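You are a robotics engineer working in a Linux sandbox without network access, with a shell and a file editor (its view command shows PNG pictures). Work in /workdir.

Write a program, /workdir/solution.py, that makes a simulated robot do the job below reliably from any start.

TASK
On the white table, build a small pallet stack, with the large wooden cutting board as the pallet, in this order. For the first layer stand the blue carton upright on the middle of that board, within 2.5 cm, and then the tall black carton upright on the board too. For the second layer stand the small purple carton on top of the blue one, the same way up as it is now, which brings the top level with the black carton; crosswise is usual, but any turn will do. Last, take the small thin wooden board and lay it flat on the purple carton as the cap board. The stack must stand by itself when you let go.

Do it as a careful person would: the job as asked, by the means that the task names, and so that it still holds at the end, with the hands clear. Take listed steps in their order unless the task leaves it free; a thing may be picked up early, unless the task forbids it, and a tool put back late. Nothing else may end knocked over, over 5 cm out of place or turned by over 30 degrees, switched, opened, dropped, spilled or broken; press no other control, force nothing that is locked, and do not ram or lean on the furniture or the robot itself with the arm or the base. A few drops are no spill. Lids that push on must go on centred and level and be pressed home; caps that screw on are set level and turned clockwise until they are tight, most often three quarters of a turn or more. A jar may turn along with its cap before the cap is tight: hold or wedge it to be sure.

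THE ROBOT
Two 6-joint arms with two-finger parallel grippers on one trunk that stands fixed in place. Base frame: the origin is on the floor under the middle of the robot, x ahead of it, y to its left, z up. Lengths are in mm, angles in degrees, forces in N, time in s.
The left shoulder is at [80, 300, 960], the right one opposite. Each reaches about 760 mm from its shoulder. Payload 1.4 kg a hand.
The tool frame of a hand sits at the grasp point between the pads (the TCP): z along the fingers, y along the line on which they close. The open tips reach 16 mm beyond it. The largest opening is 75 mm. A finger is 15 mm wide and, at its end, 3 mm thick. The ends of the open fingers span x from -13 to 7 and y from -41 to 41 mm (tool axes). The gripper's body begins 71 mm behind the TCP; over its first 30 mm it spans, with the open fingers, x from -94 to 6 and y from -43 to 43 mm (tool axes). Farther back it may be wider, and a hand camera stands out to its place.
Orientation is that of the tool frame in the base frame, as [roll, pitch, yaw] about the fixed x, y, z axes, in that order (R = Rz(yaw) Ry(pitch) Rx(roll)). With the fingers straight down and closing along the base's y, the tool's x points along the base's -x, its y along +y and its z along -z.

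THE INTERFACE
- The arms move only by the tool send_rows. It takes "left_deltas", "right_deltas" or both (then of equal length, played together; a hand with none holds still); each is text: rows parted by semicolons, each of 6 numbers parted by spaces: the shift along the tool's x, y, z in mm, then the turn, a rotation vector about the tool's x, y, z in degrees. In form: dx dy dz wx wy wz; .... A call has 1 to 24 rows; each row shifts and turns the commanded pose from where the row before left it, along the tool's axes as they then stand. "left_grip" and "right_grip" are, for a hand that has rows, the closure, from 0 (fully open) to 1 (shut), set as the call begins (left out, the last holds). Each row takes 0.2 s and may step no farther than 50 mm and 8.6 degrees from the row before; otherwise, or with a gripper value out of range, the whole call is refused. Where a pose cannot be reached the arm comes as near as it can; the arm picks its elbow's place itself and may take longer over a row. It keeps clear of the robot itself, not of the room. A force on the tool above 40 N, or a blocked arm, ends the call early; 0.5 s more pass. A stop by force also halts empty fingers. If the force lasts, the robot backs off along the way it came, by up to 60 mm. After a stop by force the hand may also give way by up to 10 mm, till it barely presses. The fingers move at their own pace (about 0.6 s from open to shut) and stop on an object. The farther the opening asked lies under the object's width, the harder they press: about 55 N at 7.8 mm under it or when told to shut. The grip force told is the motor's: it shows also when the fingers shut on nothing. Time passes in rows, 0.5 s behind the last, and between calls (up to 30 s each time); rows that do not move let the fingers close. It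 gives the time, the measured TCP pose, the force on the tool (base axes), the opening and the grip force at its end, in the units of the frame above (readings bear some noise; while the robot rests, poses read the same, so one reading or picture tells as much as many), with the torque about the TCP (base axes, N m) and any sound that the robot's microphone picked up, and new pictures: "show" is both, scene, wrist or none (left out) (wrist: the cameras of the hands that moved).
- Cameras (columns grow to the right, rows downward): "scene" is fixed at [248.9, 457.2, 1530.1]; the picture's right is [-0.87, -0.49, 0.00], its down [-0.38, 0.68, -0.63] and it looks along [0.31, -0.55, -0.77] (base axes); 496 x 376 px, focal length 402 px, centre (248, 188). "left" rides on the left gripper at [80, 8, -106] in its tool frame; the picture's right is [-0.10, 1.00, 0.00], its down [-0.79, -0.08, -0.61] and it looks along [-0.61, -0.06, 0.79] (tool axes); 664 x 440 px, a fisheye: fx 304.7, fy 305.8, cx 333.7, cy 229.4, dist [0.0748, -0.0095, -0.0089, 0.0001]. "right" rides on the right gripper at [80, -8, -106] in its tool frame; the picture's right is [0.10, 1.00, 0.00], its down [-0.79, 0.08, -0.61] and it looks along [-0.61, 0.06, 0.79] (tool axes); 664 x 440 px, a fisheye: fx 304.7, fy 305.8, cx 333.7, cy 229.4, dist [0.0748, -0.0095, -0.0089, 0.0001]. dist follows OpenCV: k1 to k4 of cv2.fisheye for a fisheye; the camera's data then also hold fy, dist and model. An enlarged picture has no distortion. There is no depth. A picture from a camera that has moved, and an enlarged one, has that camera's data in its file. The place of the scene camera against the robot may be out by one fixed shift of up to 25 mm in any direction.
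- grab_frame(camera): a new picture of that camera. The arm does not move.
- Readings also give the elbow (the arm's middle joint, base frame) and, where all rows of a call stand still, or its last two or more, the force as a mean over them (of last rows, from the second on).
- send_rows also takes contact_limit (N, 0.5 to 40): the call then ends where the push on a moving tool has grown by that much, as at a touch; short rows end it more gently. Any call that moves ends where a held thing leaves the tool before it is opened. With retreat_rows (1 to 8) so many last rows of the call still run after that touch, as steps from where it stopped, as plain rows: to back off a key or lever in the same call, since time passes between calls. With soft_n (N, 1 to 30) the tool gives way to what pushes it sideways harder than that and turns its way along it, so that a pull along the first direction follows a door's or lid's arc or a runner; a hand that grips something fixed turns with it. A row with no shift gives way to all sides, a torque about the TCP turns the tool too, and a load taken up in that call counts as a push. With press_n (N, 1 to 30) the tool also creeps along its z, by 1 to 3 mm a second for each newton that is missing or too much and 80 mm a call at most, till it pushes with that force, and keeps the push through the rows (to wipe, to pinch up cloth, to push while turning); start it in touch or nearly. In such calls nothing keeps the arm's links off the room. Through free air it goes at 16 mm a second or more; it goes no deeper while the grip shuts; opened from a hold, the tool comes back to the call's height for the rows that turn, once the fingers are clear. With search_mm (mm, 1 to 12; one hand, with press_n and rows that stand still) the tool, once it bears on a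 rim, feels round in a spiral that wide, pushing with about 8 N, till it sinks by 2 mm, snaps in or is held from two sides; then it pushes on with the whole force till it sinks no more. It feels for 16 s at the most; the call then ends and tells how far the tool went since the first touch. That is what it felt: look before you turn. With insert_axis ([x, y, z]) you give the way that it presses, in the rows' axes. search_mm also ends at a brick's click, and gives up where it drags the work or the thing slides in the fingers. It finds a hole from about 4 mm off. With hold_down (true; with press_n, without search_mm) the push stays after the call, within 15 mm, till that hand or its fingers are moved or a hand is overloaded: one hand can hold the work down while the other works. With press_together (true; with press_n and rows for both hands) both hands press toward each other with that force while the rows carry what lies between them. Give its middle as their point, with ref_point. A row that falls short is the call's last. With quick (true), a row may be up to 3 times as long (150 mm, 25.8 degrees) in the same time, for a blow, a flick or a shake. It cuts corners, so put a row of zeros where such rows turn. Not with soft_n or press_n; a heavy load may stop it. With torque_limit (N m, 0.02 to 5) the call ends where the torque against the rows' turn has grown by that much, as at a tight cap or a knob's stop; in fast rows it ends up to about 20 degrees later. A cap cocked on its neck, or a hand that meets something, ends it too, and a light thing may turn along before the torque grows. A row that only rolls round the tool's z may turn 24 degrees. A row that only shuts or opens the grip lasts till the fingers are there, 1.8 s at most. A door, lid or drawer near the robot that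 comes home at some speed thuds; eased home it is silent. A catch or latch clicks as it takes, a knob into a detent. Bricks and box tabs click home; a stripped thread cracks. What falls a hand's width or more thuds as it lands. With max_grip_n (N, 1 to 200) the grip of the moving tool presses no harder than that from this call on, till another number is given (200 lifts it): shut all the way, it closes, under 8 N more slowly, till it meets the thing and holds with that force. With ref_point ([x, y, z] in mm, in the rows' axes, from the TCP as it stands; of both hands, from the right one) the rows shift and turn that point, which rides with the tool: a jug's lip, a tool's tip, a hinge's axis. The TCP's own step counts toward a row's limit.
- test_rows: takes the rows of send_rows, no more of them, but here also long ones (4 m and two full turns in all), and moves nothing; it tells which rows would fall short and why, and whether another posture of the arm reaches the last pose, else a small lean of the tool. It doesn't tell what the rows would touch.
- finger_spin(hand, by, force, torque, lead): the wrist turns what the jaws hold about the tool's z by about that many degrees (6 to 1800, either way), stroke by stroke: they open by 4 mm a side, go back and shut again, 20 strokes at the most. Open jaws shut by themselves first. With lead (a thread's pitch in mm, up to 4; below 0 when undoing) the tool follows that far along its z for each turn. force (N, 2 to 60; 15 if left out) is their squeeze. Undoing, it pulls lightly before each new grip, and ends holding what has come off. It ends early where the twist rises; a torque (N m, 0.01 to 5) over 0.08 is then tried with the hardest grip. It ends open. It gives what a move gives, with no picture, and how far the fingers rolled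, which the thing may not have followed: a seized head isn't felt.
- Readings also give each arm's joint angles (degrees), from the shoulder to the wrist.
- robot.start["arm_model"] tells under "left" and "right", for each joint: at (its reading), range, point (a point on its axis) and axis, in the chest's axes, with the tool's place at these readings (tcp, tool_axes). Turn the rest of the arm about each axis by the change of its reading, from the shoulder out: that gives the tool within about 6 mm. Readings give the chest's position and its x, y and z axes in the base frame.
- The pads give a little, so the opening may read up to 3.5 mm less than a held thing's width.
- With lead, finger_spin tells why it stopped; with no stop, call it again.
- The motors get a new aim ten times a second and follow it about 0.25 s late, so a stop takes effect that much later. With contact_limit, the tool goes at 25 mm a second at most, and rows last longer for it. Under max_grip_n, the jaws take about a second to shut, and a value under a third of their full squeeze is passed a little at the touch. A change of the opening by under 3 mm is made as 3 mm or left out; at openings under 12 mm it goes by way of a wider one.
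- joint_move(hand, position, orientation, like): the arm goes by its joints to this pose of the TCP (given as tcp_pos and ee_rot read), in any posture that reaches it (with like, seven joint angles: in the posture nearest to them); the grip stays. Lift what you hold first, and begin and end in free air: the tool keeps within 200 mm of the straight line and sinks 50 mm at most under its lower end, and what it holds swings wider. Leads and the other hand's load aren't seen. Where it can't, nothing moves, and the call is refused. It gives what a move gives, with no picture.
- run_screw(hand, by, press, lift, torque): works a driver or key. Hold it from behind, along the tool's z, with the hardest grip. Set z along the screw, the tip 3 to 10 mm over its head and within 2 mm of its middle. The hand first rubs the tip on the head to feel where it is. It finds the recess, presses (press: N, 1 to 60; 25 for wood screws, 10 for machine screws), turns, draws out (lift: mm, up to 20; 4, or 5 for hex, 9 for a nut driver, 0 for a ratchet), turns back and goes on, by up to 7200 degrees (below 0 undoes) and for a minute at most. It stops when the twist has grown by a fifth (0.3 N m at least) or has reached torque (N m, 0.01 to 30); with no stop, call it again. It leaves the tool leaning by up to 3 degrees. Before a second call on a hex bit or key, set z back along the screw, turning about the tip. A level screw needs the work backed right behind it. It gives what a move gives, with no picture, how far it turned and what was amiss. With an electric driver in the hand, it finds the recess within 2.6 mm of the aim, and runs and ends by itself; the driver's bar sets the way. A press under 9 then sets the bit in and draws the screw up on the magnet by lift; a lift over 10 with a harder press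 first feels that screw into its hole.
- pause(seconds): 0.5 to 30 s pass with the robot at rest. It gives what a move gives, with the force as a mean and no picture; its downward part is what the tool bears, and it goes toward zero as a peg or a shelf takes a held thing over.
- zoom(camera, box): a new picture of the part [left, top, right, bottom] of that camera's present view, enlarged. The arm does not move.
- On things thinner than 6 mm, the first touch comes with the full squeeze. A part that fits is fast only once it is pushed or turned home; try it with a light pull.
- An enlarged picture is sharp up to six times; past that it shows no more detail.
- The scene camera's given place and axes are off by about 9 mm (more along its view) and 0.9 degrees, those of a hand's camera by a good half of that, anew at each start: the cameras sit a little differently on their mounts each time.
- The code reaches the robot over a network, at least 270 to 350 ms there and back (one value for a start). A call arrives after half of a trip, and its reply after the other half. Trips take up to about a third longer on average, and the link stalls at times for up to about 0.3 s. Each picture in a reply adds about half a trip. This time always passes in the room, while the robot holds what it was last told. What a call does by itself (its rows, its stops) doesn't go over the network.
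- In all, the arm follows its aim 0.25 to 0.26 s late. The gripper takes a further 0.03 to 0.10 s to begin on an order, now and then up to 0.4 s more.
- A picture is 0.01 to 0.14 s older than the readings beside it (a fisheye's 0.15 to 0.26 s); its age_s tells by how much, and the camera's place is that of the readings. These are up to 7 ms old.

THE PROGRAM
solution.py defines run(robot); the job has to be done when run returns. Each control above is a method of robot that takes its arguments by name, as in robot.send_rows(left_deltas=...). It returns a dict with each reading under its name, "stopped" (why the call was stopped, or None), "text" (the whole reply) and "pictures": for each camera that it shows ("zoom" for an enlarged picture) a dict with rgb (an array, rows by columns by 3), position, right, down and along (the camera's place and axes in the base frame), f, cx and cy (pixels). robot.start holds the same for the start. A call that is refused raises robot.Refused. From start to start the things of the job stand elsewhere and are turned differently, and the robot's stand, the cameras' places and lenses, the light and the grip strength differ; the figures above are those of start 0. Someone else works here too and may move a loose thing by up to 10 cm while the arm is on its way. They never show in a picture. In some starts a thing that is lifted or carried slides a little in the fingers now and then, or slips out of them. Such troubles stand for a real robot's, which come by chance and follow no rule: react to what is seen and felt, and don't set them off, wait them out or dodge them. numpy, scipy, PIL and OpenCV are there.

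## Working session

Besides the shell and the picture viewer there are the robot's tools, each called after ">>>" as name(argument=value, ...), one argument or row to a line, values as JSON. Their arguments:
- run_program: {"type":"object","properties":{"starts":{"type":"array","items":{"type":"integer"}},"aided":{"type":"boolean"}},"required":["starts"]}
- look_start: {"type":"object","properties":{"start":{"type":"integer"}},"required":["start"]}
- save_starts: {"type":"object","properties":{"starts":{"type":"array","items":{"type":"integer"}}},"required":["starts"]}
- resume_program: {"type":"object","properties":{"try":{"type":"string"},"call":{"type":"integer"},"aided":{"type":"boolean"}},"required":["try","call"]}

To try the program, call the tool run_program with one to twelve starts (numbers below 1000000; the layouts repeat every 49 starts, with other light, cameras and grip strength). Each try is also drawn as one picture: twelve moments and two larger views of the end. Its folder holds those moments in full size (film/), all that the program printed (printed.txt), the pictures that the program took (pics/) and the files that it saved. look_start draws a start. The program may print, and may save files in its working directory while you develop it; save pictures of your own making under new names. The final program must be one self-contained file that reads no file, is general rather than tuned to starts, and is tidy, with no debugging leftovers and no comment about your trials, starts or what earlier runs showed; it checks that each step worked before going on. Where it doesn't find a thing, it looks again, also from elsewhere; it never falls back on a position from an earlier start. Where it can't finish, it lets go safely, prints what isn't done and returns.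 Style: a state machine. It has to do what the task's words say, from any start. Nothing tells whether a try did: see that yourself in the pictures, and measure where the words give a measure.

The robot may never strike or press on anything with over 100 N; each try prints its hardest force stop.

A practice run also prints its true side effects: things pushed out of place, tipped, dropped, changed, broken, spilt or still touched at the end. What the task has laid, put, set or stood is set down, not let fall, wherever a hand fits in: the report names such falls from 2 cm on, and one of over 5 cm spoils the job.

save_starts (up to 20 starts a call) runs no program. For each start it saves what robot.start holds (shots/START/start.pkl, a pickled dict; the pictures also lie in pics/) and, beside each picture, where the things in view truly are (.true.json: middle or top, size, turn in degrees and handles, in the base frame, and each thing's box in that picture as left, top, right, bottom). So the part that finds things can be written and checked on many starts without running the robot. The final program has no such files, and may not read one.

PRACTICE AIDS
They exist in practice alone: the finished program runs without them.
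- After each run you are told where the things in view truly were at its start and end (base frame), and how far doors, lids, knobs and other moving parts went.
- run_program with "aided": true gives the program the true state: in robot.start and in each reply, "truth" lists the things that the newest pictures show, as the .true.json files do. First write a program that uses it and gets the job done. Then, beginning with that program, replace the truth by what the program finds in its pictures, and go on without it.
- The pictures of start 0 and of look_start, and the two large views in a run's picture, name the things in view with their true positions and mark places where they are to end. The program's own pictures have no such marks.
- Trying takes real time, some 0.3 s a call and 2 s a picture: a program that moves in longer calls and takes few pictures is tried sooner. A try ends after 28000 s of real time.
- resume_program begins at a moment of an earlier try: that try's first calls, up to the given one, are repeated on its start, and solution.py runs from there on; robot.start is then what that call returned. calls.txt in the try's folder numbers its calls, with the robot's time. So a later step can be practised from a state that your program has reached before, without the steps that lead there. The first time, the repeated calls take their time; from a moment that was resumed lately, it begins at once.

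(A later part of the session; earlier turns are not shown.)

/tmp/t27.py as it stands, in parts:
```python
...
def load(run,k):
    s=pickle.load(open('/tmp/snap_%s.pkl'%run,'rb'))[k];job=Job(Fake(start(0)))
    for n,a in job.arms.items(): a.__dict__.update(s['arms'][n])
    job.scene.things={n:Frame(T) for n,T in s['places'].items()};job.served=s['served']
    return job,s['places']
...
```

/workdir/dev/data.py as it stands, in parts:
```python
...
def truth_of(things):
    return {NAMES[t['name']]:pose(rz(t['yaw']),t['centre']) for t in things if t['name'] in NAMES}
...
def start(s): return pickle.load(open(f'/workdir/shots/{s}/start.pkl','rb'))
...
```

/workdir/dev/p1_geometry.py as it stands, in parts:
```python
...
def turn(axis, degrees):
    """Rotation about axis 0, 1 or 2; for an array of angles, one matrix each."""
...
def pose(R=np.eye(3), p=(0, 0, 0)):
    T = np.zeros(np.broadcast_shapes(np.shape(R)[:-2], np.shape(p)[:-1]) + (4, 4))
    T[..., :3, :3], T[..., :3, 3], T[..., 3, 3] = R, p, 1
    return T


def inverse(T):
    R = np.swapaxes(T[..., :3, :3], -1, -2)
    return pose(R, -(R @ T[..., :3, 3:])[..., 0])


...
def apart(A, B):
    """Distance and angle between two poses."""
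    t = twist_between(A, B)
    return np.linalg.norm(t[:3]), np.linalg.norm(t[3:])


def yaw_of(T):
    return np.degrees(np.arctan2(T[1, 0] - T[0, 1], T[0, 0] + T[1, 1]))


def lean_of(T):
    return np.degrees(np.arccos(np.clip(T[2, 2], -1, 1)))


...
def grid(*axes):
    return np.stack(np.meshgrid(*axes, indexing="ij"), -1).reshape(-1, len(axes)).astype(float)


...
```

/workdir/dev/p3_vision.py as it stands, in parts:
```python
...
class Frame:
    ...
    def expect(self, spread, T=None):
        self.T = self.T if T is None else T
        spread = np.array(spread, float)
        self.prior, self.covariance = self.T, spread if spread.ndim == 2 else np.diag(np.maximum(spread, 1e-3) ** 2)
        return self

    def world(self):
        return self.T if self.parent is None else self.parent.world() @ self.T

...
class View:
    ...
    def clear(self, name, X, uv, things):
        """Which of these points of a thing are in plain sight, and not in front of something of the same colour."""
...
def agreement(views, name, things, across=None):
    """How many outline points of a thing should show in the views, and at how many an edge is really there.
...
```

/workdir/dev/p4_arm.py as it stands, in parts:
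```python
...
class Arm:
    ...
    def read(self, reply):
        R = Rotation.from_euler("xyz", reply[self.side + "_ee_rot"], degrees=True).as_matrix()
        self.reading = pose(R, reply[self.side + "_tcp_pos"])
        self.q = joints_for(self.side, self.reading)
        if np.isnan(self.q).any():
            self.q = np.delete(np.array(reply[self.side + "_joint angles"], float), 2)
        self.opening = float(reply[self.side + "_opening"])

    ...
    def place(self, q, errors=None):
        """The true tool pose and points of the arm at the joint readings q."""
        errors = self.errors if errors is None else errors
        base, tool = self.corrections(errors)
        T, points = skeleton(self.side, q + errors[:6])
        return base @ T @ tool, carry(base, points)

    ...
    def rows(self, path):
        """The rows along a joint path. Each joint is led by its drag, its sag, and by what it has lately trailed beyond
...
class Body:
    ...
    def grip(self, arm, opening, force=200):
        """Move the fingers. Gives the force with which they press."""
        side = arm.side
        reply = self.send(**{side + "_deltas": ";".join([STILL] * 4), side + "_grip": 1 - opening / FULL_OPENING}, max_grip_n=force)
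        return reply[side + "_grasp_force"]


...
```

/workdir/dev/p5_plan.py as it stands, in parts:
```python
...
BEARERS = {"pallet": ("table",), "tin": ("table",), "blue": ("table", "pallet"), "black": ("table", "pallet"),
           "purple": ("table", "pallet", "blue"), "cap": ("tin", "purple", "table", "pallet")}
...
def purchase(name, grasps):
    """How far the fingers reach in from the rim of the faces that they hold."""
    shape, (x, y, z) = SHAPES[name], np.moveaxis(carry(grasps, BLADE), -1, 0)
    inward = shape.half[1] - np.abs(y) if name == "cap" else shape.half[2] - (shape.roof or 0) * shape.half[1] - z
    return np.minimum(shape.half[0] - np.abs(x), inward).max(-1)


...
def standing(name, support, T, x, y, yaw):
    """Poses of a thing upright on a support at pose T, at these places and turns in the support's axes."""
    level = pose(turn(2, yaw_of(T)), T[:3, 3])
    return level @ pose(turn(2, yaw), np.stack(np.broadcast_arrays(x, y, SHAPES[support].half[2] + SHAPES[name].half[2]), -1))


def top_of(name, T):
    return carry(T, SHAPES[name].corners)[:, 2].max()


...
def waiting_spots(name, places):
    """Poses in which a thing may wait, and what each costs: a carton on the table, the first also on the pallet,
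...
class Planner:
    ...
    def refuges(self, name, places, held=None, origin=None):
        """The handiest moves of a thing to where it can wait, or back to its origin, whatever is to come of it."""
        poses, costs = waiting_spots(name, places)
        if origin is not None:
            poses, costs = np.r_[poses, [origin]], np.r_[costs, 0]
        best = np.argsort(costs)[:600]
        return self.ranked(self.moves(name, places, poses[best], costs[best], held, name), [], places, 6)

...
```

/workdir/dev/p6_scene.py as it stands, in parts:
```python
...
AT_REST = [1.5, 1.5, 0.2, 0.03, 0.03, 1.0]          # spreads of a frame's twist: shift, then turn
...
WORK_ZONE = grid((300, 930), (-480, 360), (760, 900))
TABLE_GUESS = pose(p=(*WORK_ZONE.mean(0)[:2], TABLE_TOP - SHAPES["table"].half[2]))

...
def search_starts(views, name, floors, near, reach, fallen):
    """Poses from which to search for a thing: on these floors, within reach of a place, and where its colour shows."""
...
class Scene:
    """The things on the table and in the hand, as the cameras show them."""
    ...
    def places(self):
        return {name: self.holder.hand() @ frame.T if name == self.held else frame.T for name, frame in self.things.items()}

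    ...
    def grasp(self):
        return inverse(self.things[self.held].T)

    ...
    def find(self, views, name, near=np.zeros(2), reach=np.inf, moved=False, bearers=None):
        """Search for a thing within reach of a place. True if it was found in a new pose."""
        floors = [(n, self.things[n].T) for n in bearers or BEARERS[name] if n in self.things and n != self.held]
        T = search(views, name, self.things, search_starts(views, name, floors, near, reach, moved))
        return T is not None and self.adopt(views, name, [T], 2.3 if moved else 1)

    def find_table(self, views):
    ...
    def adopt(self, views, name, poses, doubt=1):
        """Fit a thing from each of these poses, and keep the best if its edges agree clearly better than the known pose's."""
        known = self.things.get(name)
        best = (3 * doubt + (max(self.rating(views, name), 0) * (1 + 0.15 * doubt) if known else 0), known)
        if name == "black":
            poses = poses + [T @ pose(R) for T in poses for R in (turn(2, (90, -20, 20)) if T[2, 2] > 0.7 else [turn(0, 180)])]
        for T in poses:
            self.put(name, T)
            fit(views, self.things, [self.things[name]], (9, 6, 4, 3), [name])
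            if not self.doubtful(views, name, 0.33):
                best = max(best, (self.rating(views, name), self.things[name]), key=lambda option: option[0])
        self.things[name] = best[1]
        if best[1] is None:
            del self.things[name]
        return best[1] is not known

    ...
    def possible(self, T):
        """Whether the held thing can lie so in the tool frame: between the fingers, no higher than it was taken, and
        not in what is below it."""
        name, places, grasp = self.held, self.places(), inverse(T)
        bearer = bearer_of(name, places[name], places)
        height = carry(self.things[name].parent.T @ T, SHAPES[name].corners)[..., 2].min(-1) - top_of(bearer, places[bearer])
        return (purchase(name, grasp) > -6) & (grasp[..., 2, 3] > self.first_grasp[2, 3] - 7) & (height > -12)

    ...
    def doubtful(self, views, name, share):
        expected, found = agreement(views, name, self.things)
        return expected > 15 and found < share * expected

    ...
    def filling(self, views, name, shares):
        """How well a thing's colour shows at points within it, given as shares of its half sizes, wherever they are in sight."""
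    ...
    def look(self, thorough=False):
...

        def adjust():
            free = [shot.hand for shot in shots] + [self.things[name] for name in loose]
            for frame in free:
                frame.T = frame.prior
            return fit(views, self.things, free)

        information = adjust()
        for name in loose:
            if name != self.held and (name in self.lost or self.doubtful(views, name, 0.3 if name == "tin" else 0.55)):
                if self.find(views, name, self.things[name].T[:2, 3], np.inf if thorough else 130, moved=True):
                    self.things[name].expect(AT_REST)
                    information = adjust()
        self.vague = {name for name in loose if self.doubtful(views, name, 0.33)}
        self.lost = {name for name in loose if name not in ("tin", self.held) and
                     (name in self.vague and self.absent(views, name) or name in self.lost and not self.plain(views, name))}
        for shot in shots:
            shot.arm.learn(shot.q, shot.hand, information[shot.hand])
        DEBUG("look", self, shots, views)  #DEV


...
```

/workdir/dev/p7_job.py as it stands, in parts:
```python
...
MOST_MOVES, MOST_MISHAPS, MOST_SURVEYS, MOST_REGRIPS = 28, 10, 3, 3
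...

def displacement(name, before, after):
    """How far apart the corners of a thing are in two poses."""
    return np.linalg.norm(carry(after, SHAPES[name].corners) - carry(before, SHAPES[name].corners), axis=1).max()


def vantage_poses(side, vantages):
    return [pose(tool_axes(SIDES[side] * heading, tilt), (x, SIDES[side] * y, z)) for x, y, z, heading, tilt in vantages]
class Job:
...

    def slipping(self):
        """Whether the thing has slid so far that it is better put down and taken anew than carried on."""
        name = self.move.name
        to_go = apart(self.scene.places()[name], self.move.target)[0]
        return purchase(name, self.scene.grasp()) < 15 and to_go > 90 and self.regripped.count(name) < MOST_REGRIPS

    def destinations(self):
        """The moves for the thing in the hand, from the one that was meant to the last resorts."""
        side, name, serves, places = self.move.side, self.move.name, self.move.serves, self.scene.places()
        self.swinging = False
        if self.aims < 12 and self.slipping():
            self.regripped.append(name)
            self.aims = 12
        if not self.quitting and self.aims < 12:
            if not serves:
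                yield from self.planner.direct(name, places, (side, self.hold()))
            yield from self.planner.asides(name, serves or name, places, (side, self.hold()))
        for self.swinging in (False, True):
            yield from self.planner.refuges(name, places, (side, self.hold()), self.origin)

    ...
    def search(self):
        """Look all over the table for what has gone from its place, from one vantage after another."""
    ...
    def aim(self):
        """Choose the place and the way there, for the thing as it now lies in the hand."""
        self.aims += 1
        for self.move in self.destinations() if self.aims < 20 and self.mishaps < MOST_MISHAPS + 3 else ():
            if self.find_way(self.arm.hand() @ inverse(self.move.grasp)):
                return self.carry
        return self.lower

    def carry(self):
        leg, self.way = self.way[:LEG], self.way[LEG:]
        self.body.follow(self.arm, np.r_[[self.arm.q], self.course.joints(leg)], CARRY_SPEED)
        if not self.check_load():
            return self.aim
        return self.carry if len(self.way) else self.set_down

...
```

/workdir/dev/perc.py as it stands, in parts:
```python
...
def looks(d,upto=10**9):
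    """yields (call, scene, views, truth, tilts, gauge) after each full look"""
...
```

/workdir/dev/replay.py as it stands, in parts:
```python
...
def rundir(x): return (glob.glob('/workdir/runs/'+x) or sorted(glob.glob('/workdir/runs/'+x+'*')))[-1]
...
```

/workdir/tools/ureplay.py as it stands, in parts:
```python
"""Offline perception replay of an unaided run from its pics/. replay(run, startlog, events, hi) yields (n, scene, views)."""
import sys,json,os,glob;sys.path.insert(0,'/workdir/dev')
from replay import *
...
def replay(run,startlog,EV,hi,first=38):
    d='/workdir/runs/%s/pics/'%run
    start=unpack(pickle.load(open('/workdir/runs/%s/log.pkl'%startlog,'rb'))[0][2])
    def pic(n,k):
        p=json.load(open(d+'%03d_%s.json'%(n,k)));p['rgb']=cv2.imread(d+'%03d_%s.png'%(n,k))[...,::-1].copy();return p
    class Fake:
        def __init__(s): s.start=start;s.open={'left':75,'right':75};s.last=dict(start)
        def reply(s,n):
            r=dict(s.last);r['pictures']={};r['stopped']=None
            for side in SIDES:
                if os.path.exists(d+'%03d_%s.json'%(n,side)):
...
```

View /workdir/view/a.png

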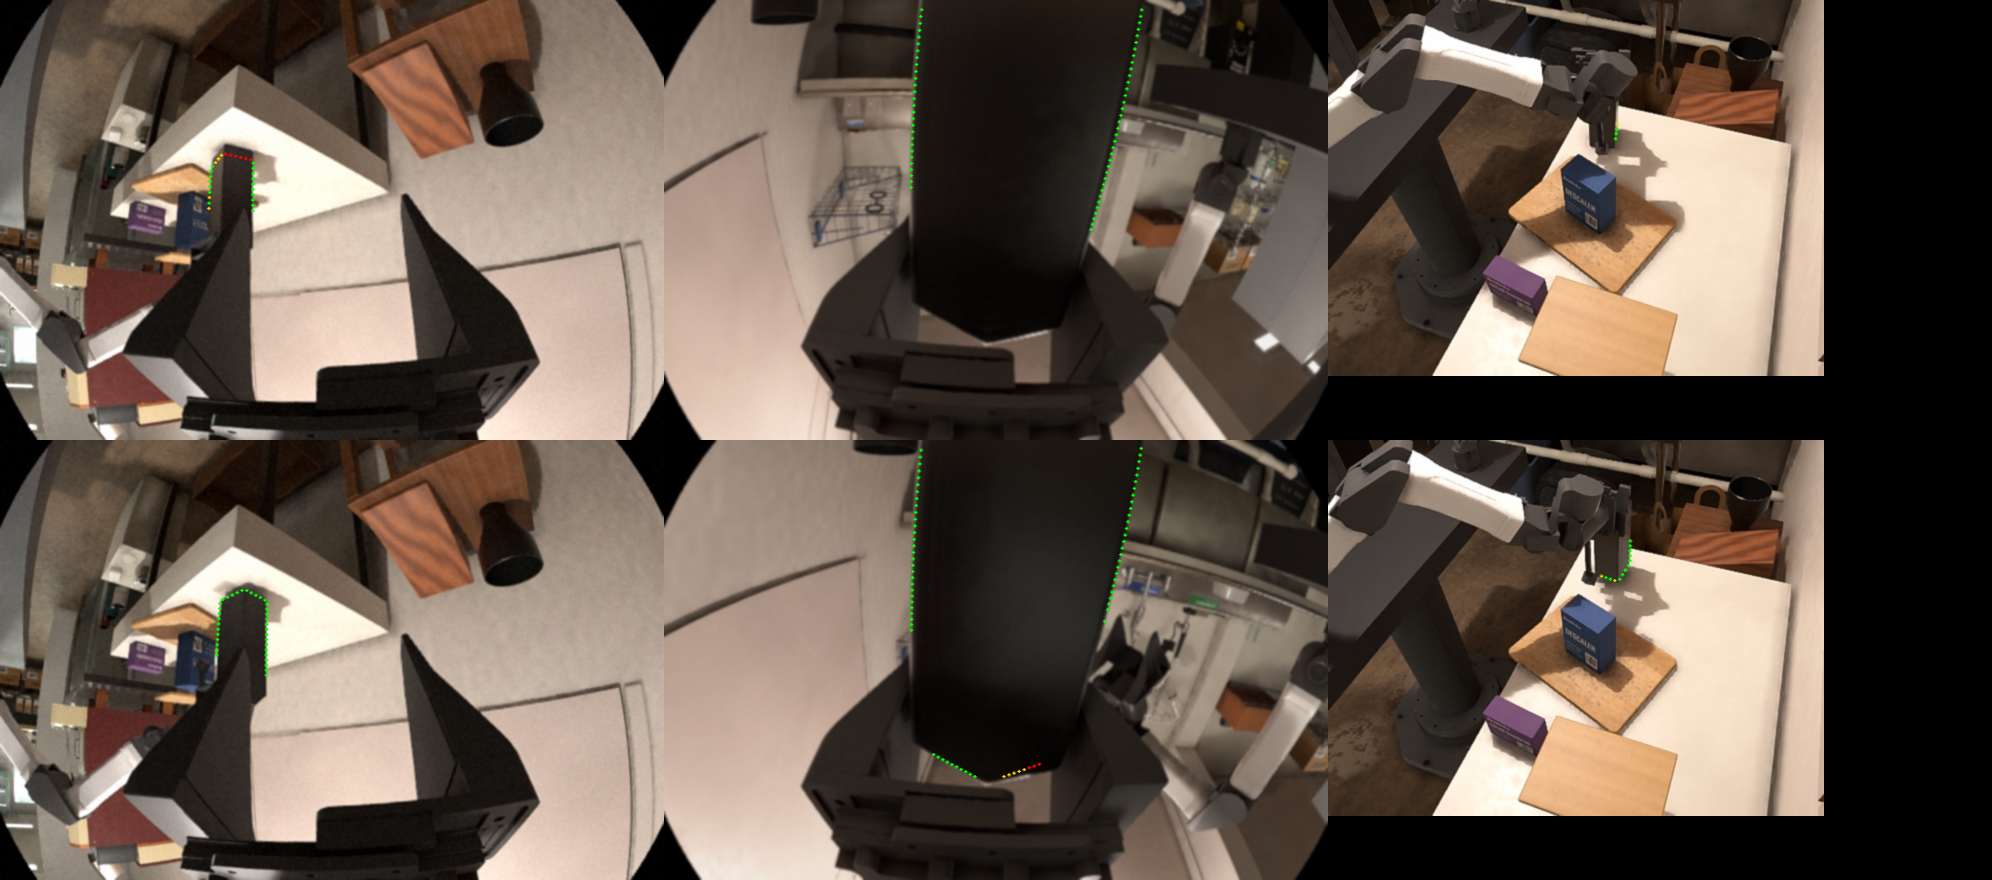

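```bash
cd /workdir; cat > /tmp/slides.py <<'EOF'
import sys,os;sys.path.insert(0,'/workdir/dev')
from perc import *
cur=[]
orig=Scene.slid
def spy(sc,views,start,known):
    frame=sc.things['black'];ab=(inverse(start)@known)[2,3];rows=[]
    for slide in np.r_[-ab,-64:65:2]:
        frame.T=T=start@pose(p=(0,0,ab+slide))
        if slide==0 or sc.possible(T):
            ef=[agreement([v],'black',sc.things,frame.world()[:3,2]) for v in views]
            gaps=[np.sum(sc.filling([v],'black',grid((-0.8,0.8),(-0.3,0.3),(-0.9,0.5,0.6,0.7,0.8,0.9)))<0.2) for v in views]
            rows.append([slide,sc.grasp()[2,3],frame.world()[2,3],*np.ravel(ef),*gaps])
    cur[:]=[dict(rows=np.array(rows),own=list(SIDES).index(sc.holder.side),first=sc.first_grasp[2,3],tilt=np.degrees(np.arcsin(-sc.first_grasp[2,0])))]
    return orig(sc,views,start,known)
Scene.slid=spy
for a in sys.argv[1:]:
    d=rundir(a);out=[];log=pickle.load(open(d+'/log.pkl','rb'))
    if not any(r.get('truth') for n,k,r in log[:30]): continue
    last=max([i for i,(n,k,r) in enumerate(log) if any(55<r.get(s+'_opening',0)<62 and r.get(s+'_grasp_force',0)>8 for s in SIDES)],default=0)
    if not last: continue
    try:
        for i,sc,views,truth,tilts,G in looks(d,last):
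            if sc.held=='black' and cur:
                fresh='black' in truth_of(log[i][2].get('truth') or []) or 'black' in truth_of(log[i+1][2].get('truth') or [])
                out.append({**cur[0],'run':a,'i':i,'true':truth['black'][2,3],'est':sc.places()['black'][2,3],'g':sc.grasp()[2,3],'fresh':fresh})
            cur.clear()
    except Exception as e: print(a,'ERR',repr(e))
    pickle.dump(out,open('/tmp/sl_%s.pkl'%a,'wb'))
    print(a,len(out),' '.join('%.0f(%.0f)'%(o['g'],o['est']-o['true']) for o in out),flush=True)
EOF
R=$(ls -d runs/01[3458]_*/log.pkl runs/02[26]_*/log.pkl | sed 's/runs\///; s/\/log.pkl//'); A=$(echo "$R" | awk 'NR%2==0'); B=$(echo "$R" | awk 'NR%2==1'); export OMP_NUM_THREADS=1 OPENBLAS_NUM_THREADS=1; python3 /tmp/slides.py $A > /tmp/sa.txt 2>&1 & python3 /tmp/slides.py $B > /tmp/sb.txt 2>&1; wait; cat /tmp/sa.txt /tmp/sb.txt
```

```text
Still running in the background as job /tmp/bash_jobs.1000/67b1b7fb9cc0 (pid 10527).
```

```bash
cat /tmp/sa.txt /tmp/sb.txt
```

```text
013_start16 6 59(2) 58(2) 58(3) 59(2) 59(1) 58(1)
013_start19 8 59(2) 60(1) 60(1) 60(1) 60(1) 60(1) 60(0) 60(0)
013_start30 8 61(3) 61(2) 61(2) 61(2) 61(1) 61(2) 62(1) 61(1)
014_start11 6 48(3) 49(1) 48(2) 44(3) 45(2) 45(1)
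014_start14 8 48(0) 48(1) 48(1) 48(0) 49(-0) 50(-0) 50(-2) 51(-2)
014_start24 9 50(2) 49(2) 48(2) 48(3) 48(3) 48(2) 54(2) 54(2) 54(2)
014_start3 14 49(0) 48(0) 48(-1) 48(-1) 48(-1) 49(-2) 49(-1) 47(1) 46(1) 46(2) 46(2) 47(1) 48(0) 49(-1)
014_start4 11 48(1) 48(1) 48(1) 51(1) 51(2) 51(3) 55(2) 55(3) 58(2) 58(1) 58(1)
014_start8 21 48(0) 49(1) 49(-1) 49(-1) 49(-0) 50(-1) 52(-2) 53(-6) 55(-7) 56(-8) 56(-8) 52(-4) 55(-8) 55(-9) 55(-8) 43(4) 43(4) 43(4) 44(3) 53(-5) 45(2)
015_start17 104 49(0) 49(1) 50(1) 50(1) 50(2) 51(0) 51(0) 50(-0) 52(-2) 52(-2) 49(1) 47(1) 46(2) 45(3) 45(3) 46(2) 46(2) 46(2) 47(1) 46(1) 46(0) 46(1) 45(2) 44(2) 43(2) 43(1) 44(-0) 45(2) 44(2) 44(2) 44(2) 44(3) 44(3) 43(3) 44(3) 44(2) 44(3) 44(1) 44(1) 43(1) 43(1) 44(0) 42(1) 43(1) 42(2) 42(3) 42(3) 43(2) 42(1) 41(4) 41(3) 42(3) 43(2) 42(2) 41(3) 42(1) 42(1) 48(0) 47(0) 46(2) 45(2) 45(3) 45(3) 46(3) 45(2) 47(1) 46(1) 43(2) 44(2) 44(3) 45(1) 43(2) 42(2) 42(2) 43(1) 43(1) 41(2) 41(2) 41(2) 42(3) 42(2) 42(1) 41(-0) 39(1) 39(3) 39(4) 40(4) 40(3) 40(2) 39(2) 40(1) 40(1) 39(2) 38(2) 39(2) 38(2) 38(1) 37(2) 37(4) 37(4) 38(4) 38(3) 38(3) 38(3)
015_start24 18 77(1) 77(2) 77(2) 46(1) 87(1) 87(2) 87(1) 87(1) 86(1) 45(2) 44(2) 43(3) 43(3) 42(3) 42(3) 43(2) 44(1) 44(1)
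015_start26 7 47(2) 46(2) 47(2) 46(2) 47(2) 47(1) 48(1)
015_start28 8 46(2) 44(3) 44(4) 45(2) 44(1) 46(-0) 48(-2) 47(-1)
015_start37 33 51(3) 51(1) 47(3) 47(3) 48(3) 48(3) 47(4) 47(3) 47(4) 51(3) 51(3) 52(2) 53(1) 53(1) 54(0) 54(-1) 55(-1) 53(0) 54(3) 53(3) 55(3) 55(3) 55(2) 55(2) 55(2) 55(2) 55(2) 55(2) 60(1) 60(1) 60(2) 60(1) 60(1)
015_start8 27 51(1) 50(2) 51(1) 51(2) 51(1) 50(2) 49(3) 50(3) 53(-1) 55(-5) 57(-6) 57(-7) 54(-7) 54(-7) 54(-8) 43(5) 44(4) 43(4) 44(4) 48(-0) 44(3) 44(3) 44(2) 44(3) 45(2) 45(2) 44(2)
013_start1 8 61(1) 61(1) 61(1) 58(3) 56(2) 56(2) 58(0) 57(3)
013_start18 7 60(1) 59(2) 59(1) 59(1) 60(1) 60(0) 60(-0)
014_start1 9 49(0) 48(1) 48(1) 47(2) 46(3) 46(3) 47(0) 44(3) 43(1)
014_start12 6 51(2) 51(2) 51(1) 49(1) 53(-3) 49(1)
014_start22 15 46(2) 47(0) 48(0) 50(-3) 57(-10) 57(-11) 48(2) 47(1) 47(2) 47(2) 46(3) 46(3) 46(3) 50(-1) 45(3)
014_start28 8 47(2) 45(3) 45(3) 44(4) 46(2) 47(-0) 53(-7) 48(-1)
014_start6 9 51(-0) 51(1) 50(1) 50(1) 51(-1) 46(1) 47(1) 47(-0) 47(0)
015_start15 16 45(1) 45(1) 44(3) 45(3) 45(2) 45(2) 45(2) 45(1) 46(2) 46(2) 46(2) 46(2) 45(3) 45(3) 45(2) 45(2)
015_start23 8 49(1) 48(2) 47(2) 47(3) 48(2) 49(2) 49(1) 50(0)
015_start25 18 49(-0) 49(1) 49(0) 49(-0) 48(-1) 48(-0) 49(-1) 54(-6) 55(-7) 47(1) 46(2) 47(2) 48(1) 48(0) 46(1) 46(1) 47(1) 47(1)
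015_start27 18 49(0) 48(0) 49(0) 49(1) 48(2) 48(1) 49(1) 50(-2) 52(-2) 54(-4) 50(-1) 50(-2) 49(-2) 47(-2) 45(1) 44(2) 44(2) 43(2)
015_start31 15 50(2) 48(3) 48(4) 49(2) 49(2) 50(0) 49(1) 48(1) 49(1) 49(1) 50(1) 50(-0) 52(-2) 49(0) 49(2)
015_start4 10 51(1) 51(2) 51(2) 50(2) 50(2) 49(3) 49(3) 49(3) 50(3) 50(2)
018_start0 16 49(1) 51(2) 52(1) 51(3) 56(1) 55(1) 55(0) 55(2) 55(1) 45(2) 45(3) 45(2) 44(3) 44(3) 44(3) 43(2)
018_start17 22 47(0) 48(-0) 48(0) 48(1) 48(1) 48(1) 49(-0) 50(-1) 49(-0) 50(-0) 51(-3) 51(-4) 47(1) 46(1) 44(2) 43(3) 44(3) 44(2) 44(2) 44(3) 45(2) 45(1)
018_start32 8 47(2) 46(3) 46(3) 46(2) 45(2) 45(3) 46(1) 45(2)
018_start34 10 50(1) 51(1) 50(1) 50(1) 50(1) 50(1) 51(0) 51(-0) 51(-1) 52(-2)
018_start36 8 48(2) 47(2) 46(2) 46(3) 46(3) 45(3) 45(3) 46(2)
```

```bash
cd /workdir; python3 - <<'EOF'
def sub(f,a,b):
    s=open(f).read();assert s.count(a)==1,(f,a,s.count(a));open(f,'w').write(s.replace(a,b))
f='dev/p6_scene.py'
sub(f,'''        """Search for a thing within reach of a place. True if it was found in a new pose."""
        floors = [(n, self.things[n].T) for n in bearers or BEARERS[name] if n in self.things and n != self.held]
        T = search(views, name, self.things, search_starts(views, name, floors, near, reach, moved))
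        return T is not None and self.adopt(views, name, [T], 2.3 if moved else 1)
''','''        """Search for a thing within reach of a place. True if it was found in a new pose. One that has fallen over
        is taken to lie with its top away from that place."""
        floors = [(n, self.things[n].T) for n in bearers or BEARERS[name] if n in self.things and n != self.held]
        T = search(views, name, self.things, search_starts(views, name, floors, near, reach, moved))
        if T is not None and lean_of(T) > 45 and T[:2, 2] @ (T[:2, 3] - near) < 0:
            T = T @ pose(turn(0, 180))
        return T is not None and self.adopt(views, name, [T], 2.3 if moved else 1)
''')
sub(f,'''            poses = poses + [T @ pose(R) for T in poses for R in (turn(2, (90, -20, 20)) if T[2, 2] > 0.7 else [turn(0, 180)])]
''','''            poses = [T @ pose(R) for T in poses for R in (LYING_LIKE if lean_of(T) > 45 else STANDING_LIKE)]
''')
sub(f,'''TABLE_GUESS = pose(''','''# The turns under which the black carton looks much the same.
STANDING_LIKE, LYING_LIKE = turn(2, (0, 90, -20, 20)), turn(0, (0, 0, 180, 180)) @ turn(2, (0, 90, 0, 90))
TABLE_GUESS = pose(''')
sub(f,'''        for name in loose:
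            if name != self.held and (name in self.lost or self.doubtful(views, name, 0.3 if name == "tin" else 0.55)):
                if self.find(views, name, self.things[name].T[:2, 3], np.inf if thorough else 130, moved=True):
                    self.things[name].expect(AT_REST)
                    information = adjust()
''','''        for name in (name for name in loose if name != self.held):
            T = self.things[name].T
            astray = name in self.lost or self.doubtful(views, name, 0.3 if name == "tin" else 0.55)
            if (astray and self.find(views, name, T[:2, 3], np.inf if thorough else 130, moved=True)
                    or name == "black" and lean_of(T) > 45 and self.adopt(views, name, [T], 0.4)):
                self.things[name].expect(AT_REST)
                information = adjust()
''')
EOF
grep -n "def waiting_spots" -A20 dev/p5_plan.py
```

```text
357:def waiting_spots(name, places):
358-    """Poses in which a thing may wait, and what each costs: a carton on the table, the first also on the pallet,
359-    and the cap board elsewhere on its tin."""
360-    if name == "cap":
361-        bearing, yaw = grid(range(0, 360, 45), range(0, 360, 15)).T
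362-        spots = [standing(name, "tin", places["tin"], *(22 * turn(2, bearing)[:, :2, 0].T), yaw)]
363-    else:
364-        spots = []
365-        for support in ("table", "pallet") if name == STEPS[0] else ("table",):
366-            x, y = SHAPES[support].half[:2] - np.hypot(*SHAPES[name].half[:2]) - 8
367-            spread = grid(np.linspace(-x, x, int(x / 22) + 1), np.linspace(-y, y, int(y / 22) + 2), range(0, 360, 30))
368-            poses = standing(name, support, places[support], *spread.T)
369-            off_pallet = gap([(SHAPES["pallet"], places["pallet"])], carry(poses, SKINS[name])) > 12
370-            spots.append(poses[(support == "pallet") | off_pallet])
371-    poses = np.concatenate(spots)
372-    return poses, np.linalg.norm(poses[:, :3, 3] - places[name][:3, 3], axis=1) / 200
373-
374-
375-def crowding(name, poses, places):
376-    """The cost of other things being near a thing at each of these poses; what lies under it doesn't count."""
377-    under = (name, "table", "pallet", SUPPORT[name]) + (("tin",) if name == "cap" else ())
```

```bash
cd /workdir; python3 - <<'EOF'
def sub(f,a,b):
    s=open(f).read();assert s.count(a)==1,(f,a,s.count(a));open(f,'w').write(s.replace(a,b))
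f='dev/p5_plan.py'
sub(f,'''            poses = standing(name, support, places[support], *spread.T)
            off_pallet''','''            here = inverse(places[support]) @ places[name]
            spread = np.r_[spread, [(*np.clip(here[:2, 3], (-x, -y), (x, y)), yaw_of(here))]]
            poses = standing(name, support, places[support], *spread.T)
            off_pallet''')
sub(f,'''        """The handiest moves of a thing to where it can wait, or back to its origin, whatever is to come of it."""
        poses, costs = waiting_spots(name, places)
        if origin is not None:
            poses, costs = np.r_[poses, [origin]], np.r_[costs, 0]
''','''        """The handiest moves of a thing to where it can wait, whatever is to come of it. One that is held may also go
        back to its origin, and is carried no farther than need be."""
        poses, costs = waiting_spots(name, places)
        if held:
            poses = np.r_[poses, [origin]]
            costs = displacement(name, places[name], poses) / 10 - np.r_[0 * costs, 3]
''')
sub(f,'''def top_of(name, T):''','''def displacement(name, before, after):
    """How far apart the corners of a thing are in two poses."""
    return np.linalg.norm(carry(after, SHAPES[name].corners) - carry(before, SHAPES[name].corners), axis=-1).max(-1)


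def top_of(name, T):''')
f='dev/p7_job.py'
sub(f,'''def displacement(name, before, after):
    """How far apart the corners of a thing are in two poses."""
    return np.linalg.norm(carry(after, SHAPES[name].corners) - carry(before, SHAPES[name].corners), axis=1).max()


''','')
sub(f,'''    def slipping(self):
        """Whether the thing has slid so far that it is better put down and taken anew than carried on."""
        name = self.move.name
        to_go = apart(self.scene.places()[name], self.move.target)[0]
        return purchase(name, self.scene.grasp()) < 15 and to_go > 90 and self.regripped.count(name) < MOST_REGRIPS
''','''    def slipping(self):
        """Whether the thing has slid so far that it should be carried and lifted as little as can be."""
        return purchase(self.move.name, self.scene.grasp()) < 15

    def to_go(self):
        """The level distance from the thing to its target."""
        return np.linalg.norm((self.move.target - self.scene.places()[self.move.name])[:2, 3])
''')
sub(f,'''        if self.aims < 12 and self.slipping():
''','''        if self.aims < 12 and self.slipping() and self.to_go() > 90 and self.regripped.count(name) < MOST_REGRIPS:
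''')
sub(f,'''                return self.carry
        return self.lower''','''                return self.set_down if self.slipping() and self.to_go() < 8 else self.carry
        return self.lower''')
EOF
cat /tmp/sa.txt /tmp/sb.txt | wc -l; ls /tmp/bash_jobs.1000/67b1b7fb9cc0
```

```text
41
pid
stderr
stdout
waiter
```

```bash
cd /workdir; tail -n 12 /tmp/sa.txt | cut -c1-330; tail -n 8 /tmp/sb.txt | cut -c1-330; cat > /tmp/tune.py <<'EOF'
import pickle,glob,numpy as np
from scipy.ndimage import maximum_filter1d
D=[o for f in sorted(glob.glob('/tmp/sl_*.pkl')) for o in pickle.load(open(f,'rb')) if o['fresh']]
print(len(D))
def rate(o,miss_own,miss_other,win,gw):
    R=o['rows'];order=np.argsort(R[:,1]);R=R[order];tot=np.zeros(len(R))
    for v in range(3):
        e,f,g=R[:,3+2*v],R[:,4+2*v],R[:,9+v]
        r=f-(miss_own if v==o['own'] else miss_other)*e-gw*g
        if v!=o['own'] and win: r=maximum_filter1d(r,2*win+1,mode='nearest')*0.8+0.2*r
        tot+=r
    return R[:,1],R[:,2],tot
def test(*par,stay=2,slope=30):
    fa=[];miss=[];n=0
    for o in D:
        g,z,r=rate(o,*par)
        gt=np.interp(o['true']+1.5,z[::-1],g[::-1])
        def decide(known):
            k=np.abs(g-known).argmin();s=r-stay*(np.arange(len(g))!=k)-np.abs(g-g[k])/slope
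            return g[s.argmax()]
        if abs(decide(gt)-gt)>8: fa.append((o['run'],o['i'],round(gt),round(decide(gt))))
        if gt-o['first']>9:
            n+=1
            if abs(decide(o['first'])-gt)>8: miss.append((o['run'],o['i'],round(gt),round(decide(o['first']))))
        # a made-up earlier estimate 20 mm less slid can only be tested where such a row exists
    return fa,miss,n
for par in [(.4,.4,0,.5),(.4,.4,2,.5),(.25,.4,0,.5),(.25,.4,2,.5),(.15,.4,2,.5),(.15,.3,2,.5),(.25,.4,3,.5),(.2,.4,2,1)]:
    fa,miss,n=test(*par);print(par,'false',len(fa),'missed',len(miss),'of',n,fa[:6],miss[:6])
EOF
python3 /tmp/tune.py
```

```text
015_start26 7 47(2) 46(2) 47(2) 46(2) 47(2) 47(1) 48(1)
015_start28 8 46(2) 44(3) 44(4) 45(2) 44(1) 46(-0) 48(-2) 47(-1)
015_start37 33 51(3) 51(1) 47(3) 47(3) 48(3) 48(3) 47(4) 47(3) 47(4) 51(3) 51(3) 52(2) 53(1) 53(1) 54(0) 54(-1) 55(-1) 53(0) 54(3) 53(3) 55(3) 55(3) 55(2) 55(2) 55(2) 55(2) 55(2) 55(2) 60(1) 60(1) 60(2) 60(1) 60(1)
015_start8 27 51(1) 50(2) 51(1) 51(2) 51(1) 50(2) 49(3) 50(3) 53(-1) 55(-5) 57(-6) 57(-7) 54(-7) 54(-7) 54(-8) 43(5) 44(4) 43(4) 44(4) 48(-0) 44(3) 44(3) 44(2) 44(3) 45(2) 45(2) 44(2)
018_start13 24 46(2) 46(2) 46(2) 47(2) 47(1) 47(1) 47(0) 47(1) 45(1) 47(-1) 47(0) 46(1) 47(-0) 47(-0) 50(-1) 50(0) 46(4) 47(4) 49(2) 49(3) 47(2) 47(2) 47(3) 47(3)
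018_start21 25 49(1) 48(1) 63(-15) 48(1) 48(0) 47(1) 56(-8) 64(-16) 63(-16) 48(1) 48(2) 49(1) 49(1) 52(3) 52(4) 59(5) 59(6) 59(4) 59(5) 60(3) 59(4) 59(4) 60(4) 59(3) 59(3)
018_start33 8 47(2) 47(2) 46(2) 45(3) 44(3) 44(3) 49(-3) 44(2)
018_start35 16 47(1) 45(3) 45(3) 44(3) 44(3) 44(2) 44(3) 44(3) 44(2) 47(2) 47(2) 47(2) 47(2) 47(1) 48(1) 48(1)
018_start37 8 48(2) 48(2) 48(2) 48(2) 47(2) 45(1) 56(-10) 43(2)
018_start7 8 48(3) 47(3) 48(2) 47(2) 46(3) 46(3) 48(1) 45(3)
022_start1019 7 60(-12) 61(-12) 61(-12) 62(-13) 62(-12) 50(-1) 54(-6)
026_start4937 9 47(21) 63(5) 63(3) 62(3) 62(3) 62(2) 62(2) 62(2) 62(2)
018_start0 16 49(1) 51(2) 52(1) 51(3) 56(1) 55(1) 55(0) 55(2) 55(1) 45(2) 45(3) 45(2) 44(3) 44(3) 44(3) 43(2)
018_start17 22 47(0) 48(-0) 48(0) 48(1) 48(1) 48(1) 49(-0) 50(-1) 49(-0) 50(-0) 51(-3) 51(-4) 47(1) 46(1) 44(2) 43(3) 44(3) 44(2) 44(2) 44(3) 45(2) 45(1)
018_start32 8 47(2) 46(3) 46(3) 46(2) 45(2) 45(3) 46(1) 45(2)
018_start34 10 50(1) 51(1) 50(1) 50(1) 50(1) 50(1) 51(0) 51(-0) 51(-1) 52(-2)
018_start36 8 48(2) 47(2) 46(2) 46(3) 46(3) 45(3) 45(3) 46(2)
018_start5 34 46(2) 46(2) 44(4) 43(5) 43(5) 43(5) 42(5) 41(5) 41(5) 41(5) 42(5) 41(5) 42(5) 42(4) 42(5) 43(3) 42(4) 42(4) 42(4) 41(5) 42(4) 41(5) 41(5) 40(5) 40(5) 39(6) 40(6) 40(5) 40(6) 39(5) 40(5) 39(5) 39(5) 40(4)
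022_start1012 9 46(1) 46(2) 45(2) 45(2) 44(3) 43(3) 43(3) 48(-2) 43(2)
026_start4908 22 47(1) 48(1) 48(1) 48(-0) 47(1) 48(1) 48(1) 49(0) 49(-1) 51(-4) 52(-5) 48(-2) 47(-0) 47(1) 45(2) 44(2) 45(2) 52(2) 53(2) 52(2) 53(2) 53(1)
669
(0.4, 0.4, 0, 0.5) false 12 missed 4 of 33 [('014_start22', 67, 46, 56), ('014_start22', 70, 45, 57), ('018_start21', 65, 47, 62), ('018_start21', 77, 46, 56), ('018_start21', 80, 47, 64), ('018_start21', 83, 46, 63)] [('018_start21', 235, 63, 49), ('018_start21', 253, 63, 49), ('018_start21', 258, 61, 50), ('026_start4937', 160, 67, 47)]
(0.4, 0.4, 2, 0.5) false 13 missed 3 of 33 [('014_start22', 67, 46, 56), ('014_start22', 70, 45, 57), ('018_start13', 85, 45, 53), ('018_start21', 59, 48, 70), ('018_start21', 65, 47, 62), ('018_start21', 80, 47, 64)] [('018_start21', 235, 63, 49), ('018_start21', 253, 63, 49), ('018_start21', 258, 61, 50)]
(0.25, 0.4, 0, 0.5) false 13 missed 1 of 33 [('014_start22', 67, 46, 58), ('014_start22', 70, 45, 57), ('018_start21', 59, 48, 70), ('018_start21', 65, 47, 62), ('018_start21', 77, 46, 56), ('018_start21', 80, 47, 64)] [('018_start21', 235, 63, 49)]
(0.25, 0.4, 2, 0.5) false 12 missed 1 of 33 [('014_start22', 67, 46, 56), ('014_start22', 70, 45, 57), ('018_start13', 85, 45, 53), ('018_start21', 59, 48, 70), ('018_start21', 65, 47, 62), ('018_start21', 80, 47, 64)] [('018_start21', 235, 63, 49)]
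(0.15, 0.4, 2, 0.5) false 12 missed 1 of 33 [('014_start22', 67, 46, 56), ('014_start22', 70, 45, 59), ('018_start13', 85, 45, 53), ('018_start21', 59, 48, 70), ('018_start21', 65, 47, 62), ('018_start21', 80, 47, 64)] [('018_start21', 235, 63, 49)]
(0.15, 0.3, 2, 0.5) false 12 missed 1 of 33 [('014_start22', 67, 46, 56), ('014_start22', 70, 45, 59), ('018_start13', 85, 45, 53), ('018_start21', 59, 48, 70), ('018_start21', 65, 47, 62), ('018_start21', 80, 47, 64)] [('018_start21', 235, 63, 49)]
(0.25, 0.4, 3, 0.5) false 14 missed 5 of 33 [('014_start22', 67, 46, 56), ('014_start22', 70, 45, 57), ('018_start13', 85, 45, 53), ('018_start21', 59, 48, 70), ('018_start21', 65, 47, 62), ('018_start21', 77, 46, 55)] [('018_start21', 235, 63, 49), ('018_start21', 242, 62, 49), ('018_start21', 246, 61, 50), ('018_start21', 250, 62, 49), ('018_start21', 253, 63, 49)]
(0.2, 0.4, 2, 1) false 12 missed 2 of 33 [('014_start22', 67, 46, 56), ('014_start22', 70, 45, 57), ('018_start13', 85, 45, 53), ('018_start21', 59, 48, 70), ('018_start21', 65, 47, 62), ('018_start21', 80, 47, 64)] [('018_start21', 235, 63, 49), ('018_start21', 258, 61, 50)]
```

```bash
cd /workdir && ls && wc -l dev/*.py && cat solution.py && cat tools/build.py && cat tools/stub.sh
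```

```text
dev
dev_bak_013
dev_bak_014
dev_bak_015
dev_bak_018
dev_bak_024
pics
runs
shots
solution.py
solution_019.bak
solution_023.bak
solution_024.bak
start0
tools
view
    14 dev/data.py
    39 dev/exp_grip.py
    77 dev/harness.py
    72 dev/kin.py
    17 dev/mont.py
   184 dev/p1_geometry.py
   124 dev/p2_robot.py
   337 dev/p3_vision.py
   220 dev/p4_arm.py
   541 dev/p5_plan.py
   309 dev/p6_scene.py
   391 dev/p7_job.py
    57 dev/perc.py
    34 dev/replay.py
    14 dev/top.py
    15 dev/viz.py
  2445 total
def run(robot):
    r=robot.start
    print(r['time'],r['left_tcp_pos'],r['stopped'],list(r['pictures']))
"""Concatenate the parts into one file: build.py [out]"""
import sys,re,glob
head='''"""Builds a small pallet stack on the large cutting board: the blue and the black carton, then the purple one on the
blue, and the thin board on top as the cap.

The things are found by fitting their outlines to the pictures of the three cameras, which also shows how far each
hand truly is from where it is read. A planner chooses arm, grasp, place and way, and a state machine (Job, at the
end) carries the moves out and looks after each one whether it has worked.
"""
import cv2
import numpy as np
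from scipy.linalg import block_diag
from scipy.sparse.csgraph import dijkstra
from scipy.spatial import ConvexHull
from scipy.spatial.transform import Rotation
'''
parts=[]
for f in sorted(glob.glob('/workdir/dev/p[0-9]_*.py')):
    L=[l for l in open(f).read().split('\n') if '#DEV' not in l and not re.match(r'(import|from) \w',l)]
    parts.append('\n'.join(L).strip('\n'))
s=head+'\n\n'+'\n\n\n'.join(parts)+'\n'
s=re.sub(r'\n{4,}','\n\n\n',s)
out=sys.argv[1] if len(sys.argv)>1 else '/workdir/solution.py'
open(out,'w').write(s);compile(s,out,'exec');print(out,s.count('\n'),'lines')
printf "import sys;sys.path.insert(0,'/workdir/dev')\nfrom harness import run\n" > /workdir/solution.py
```

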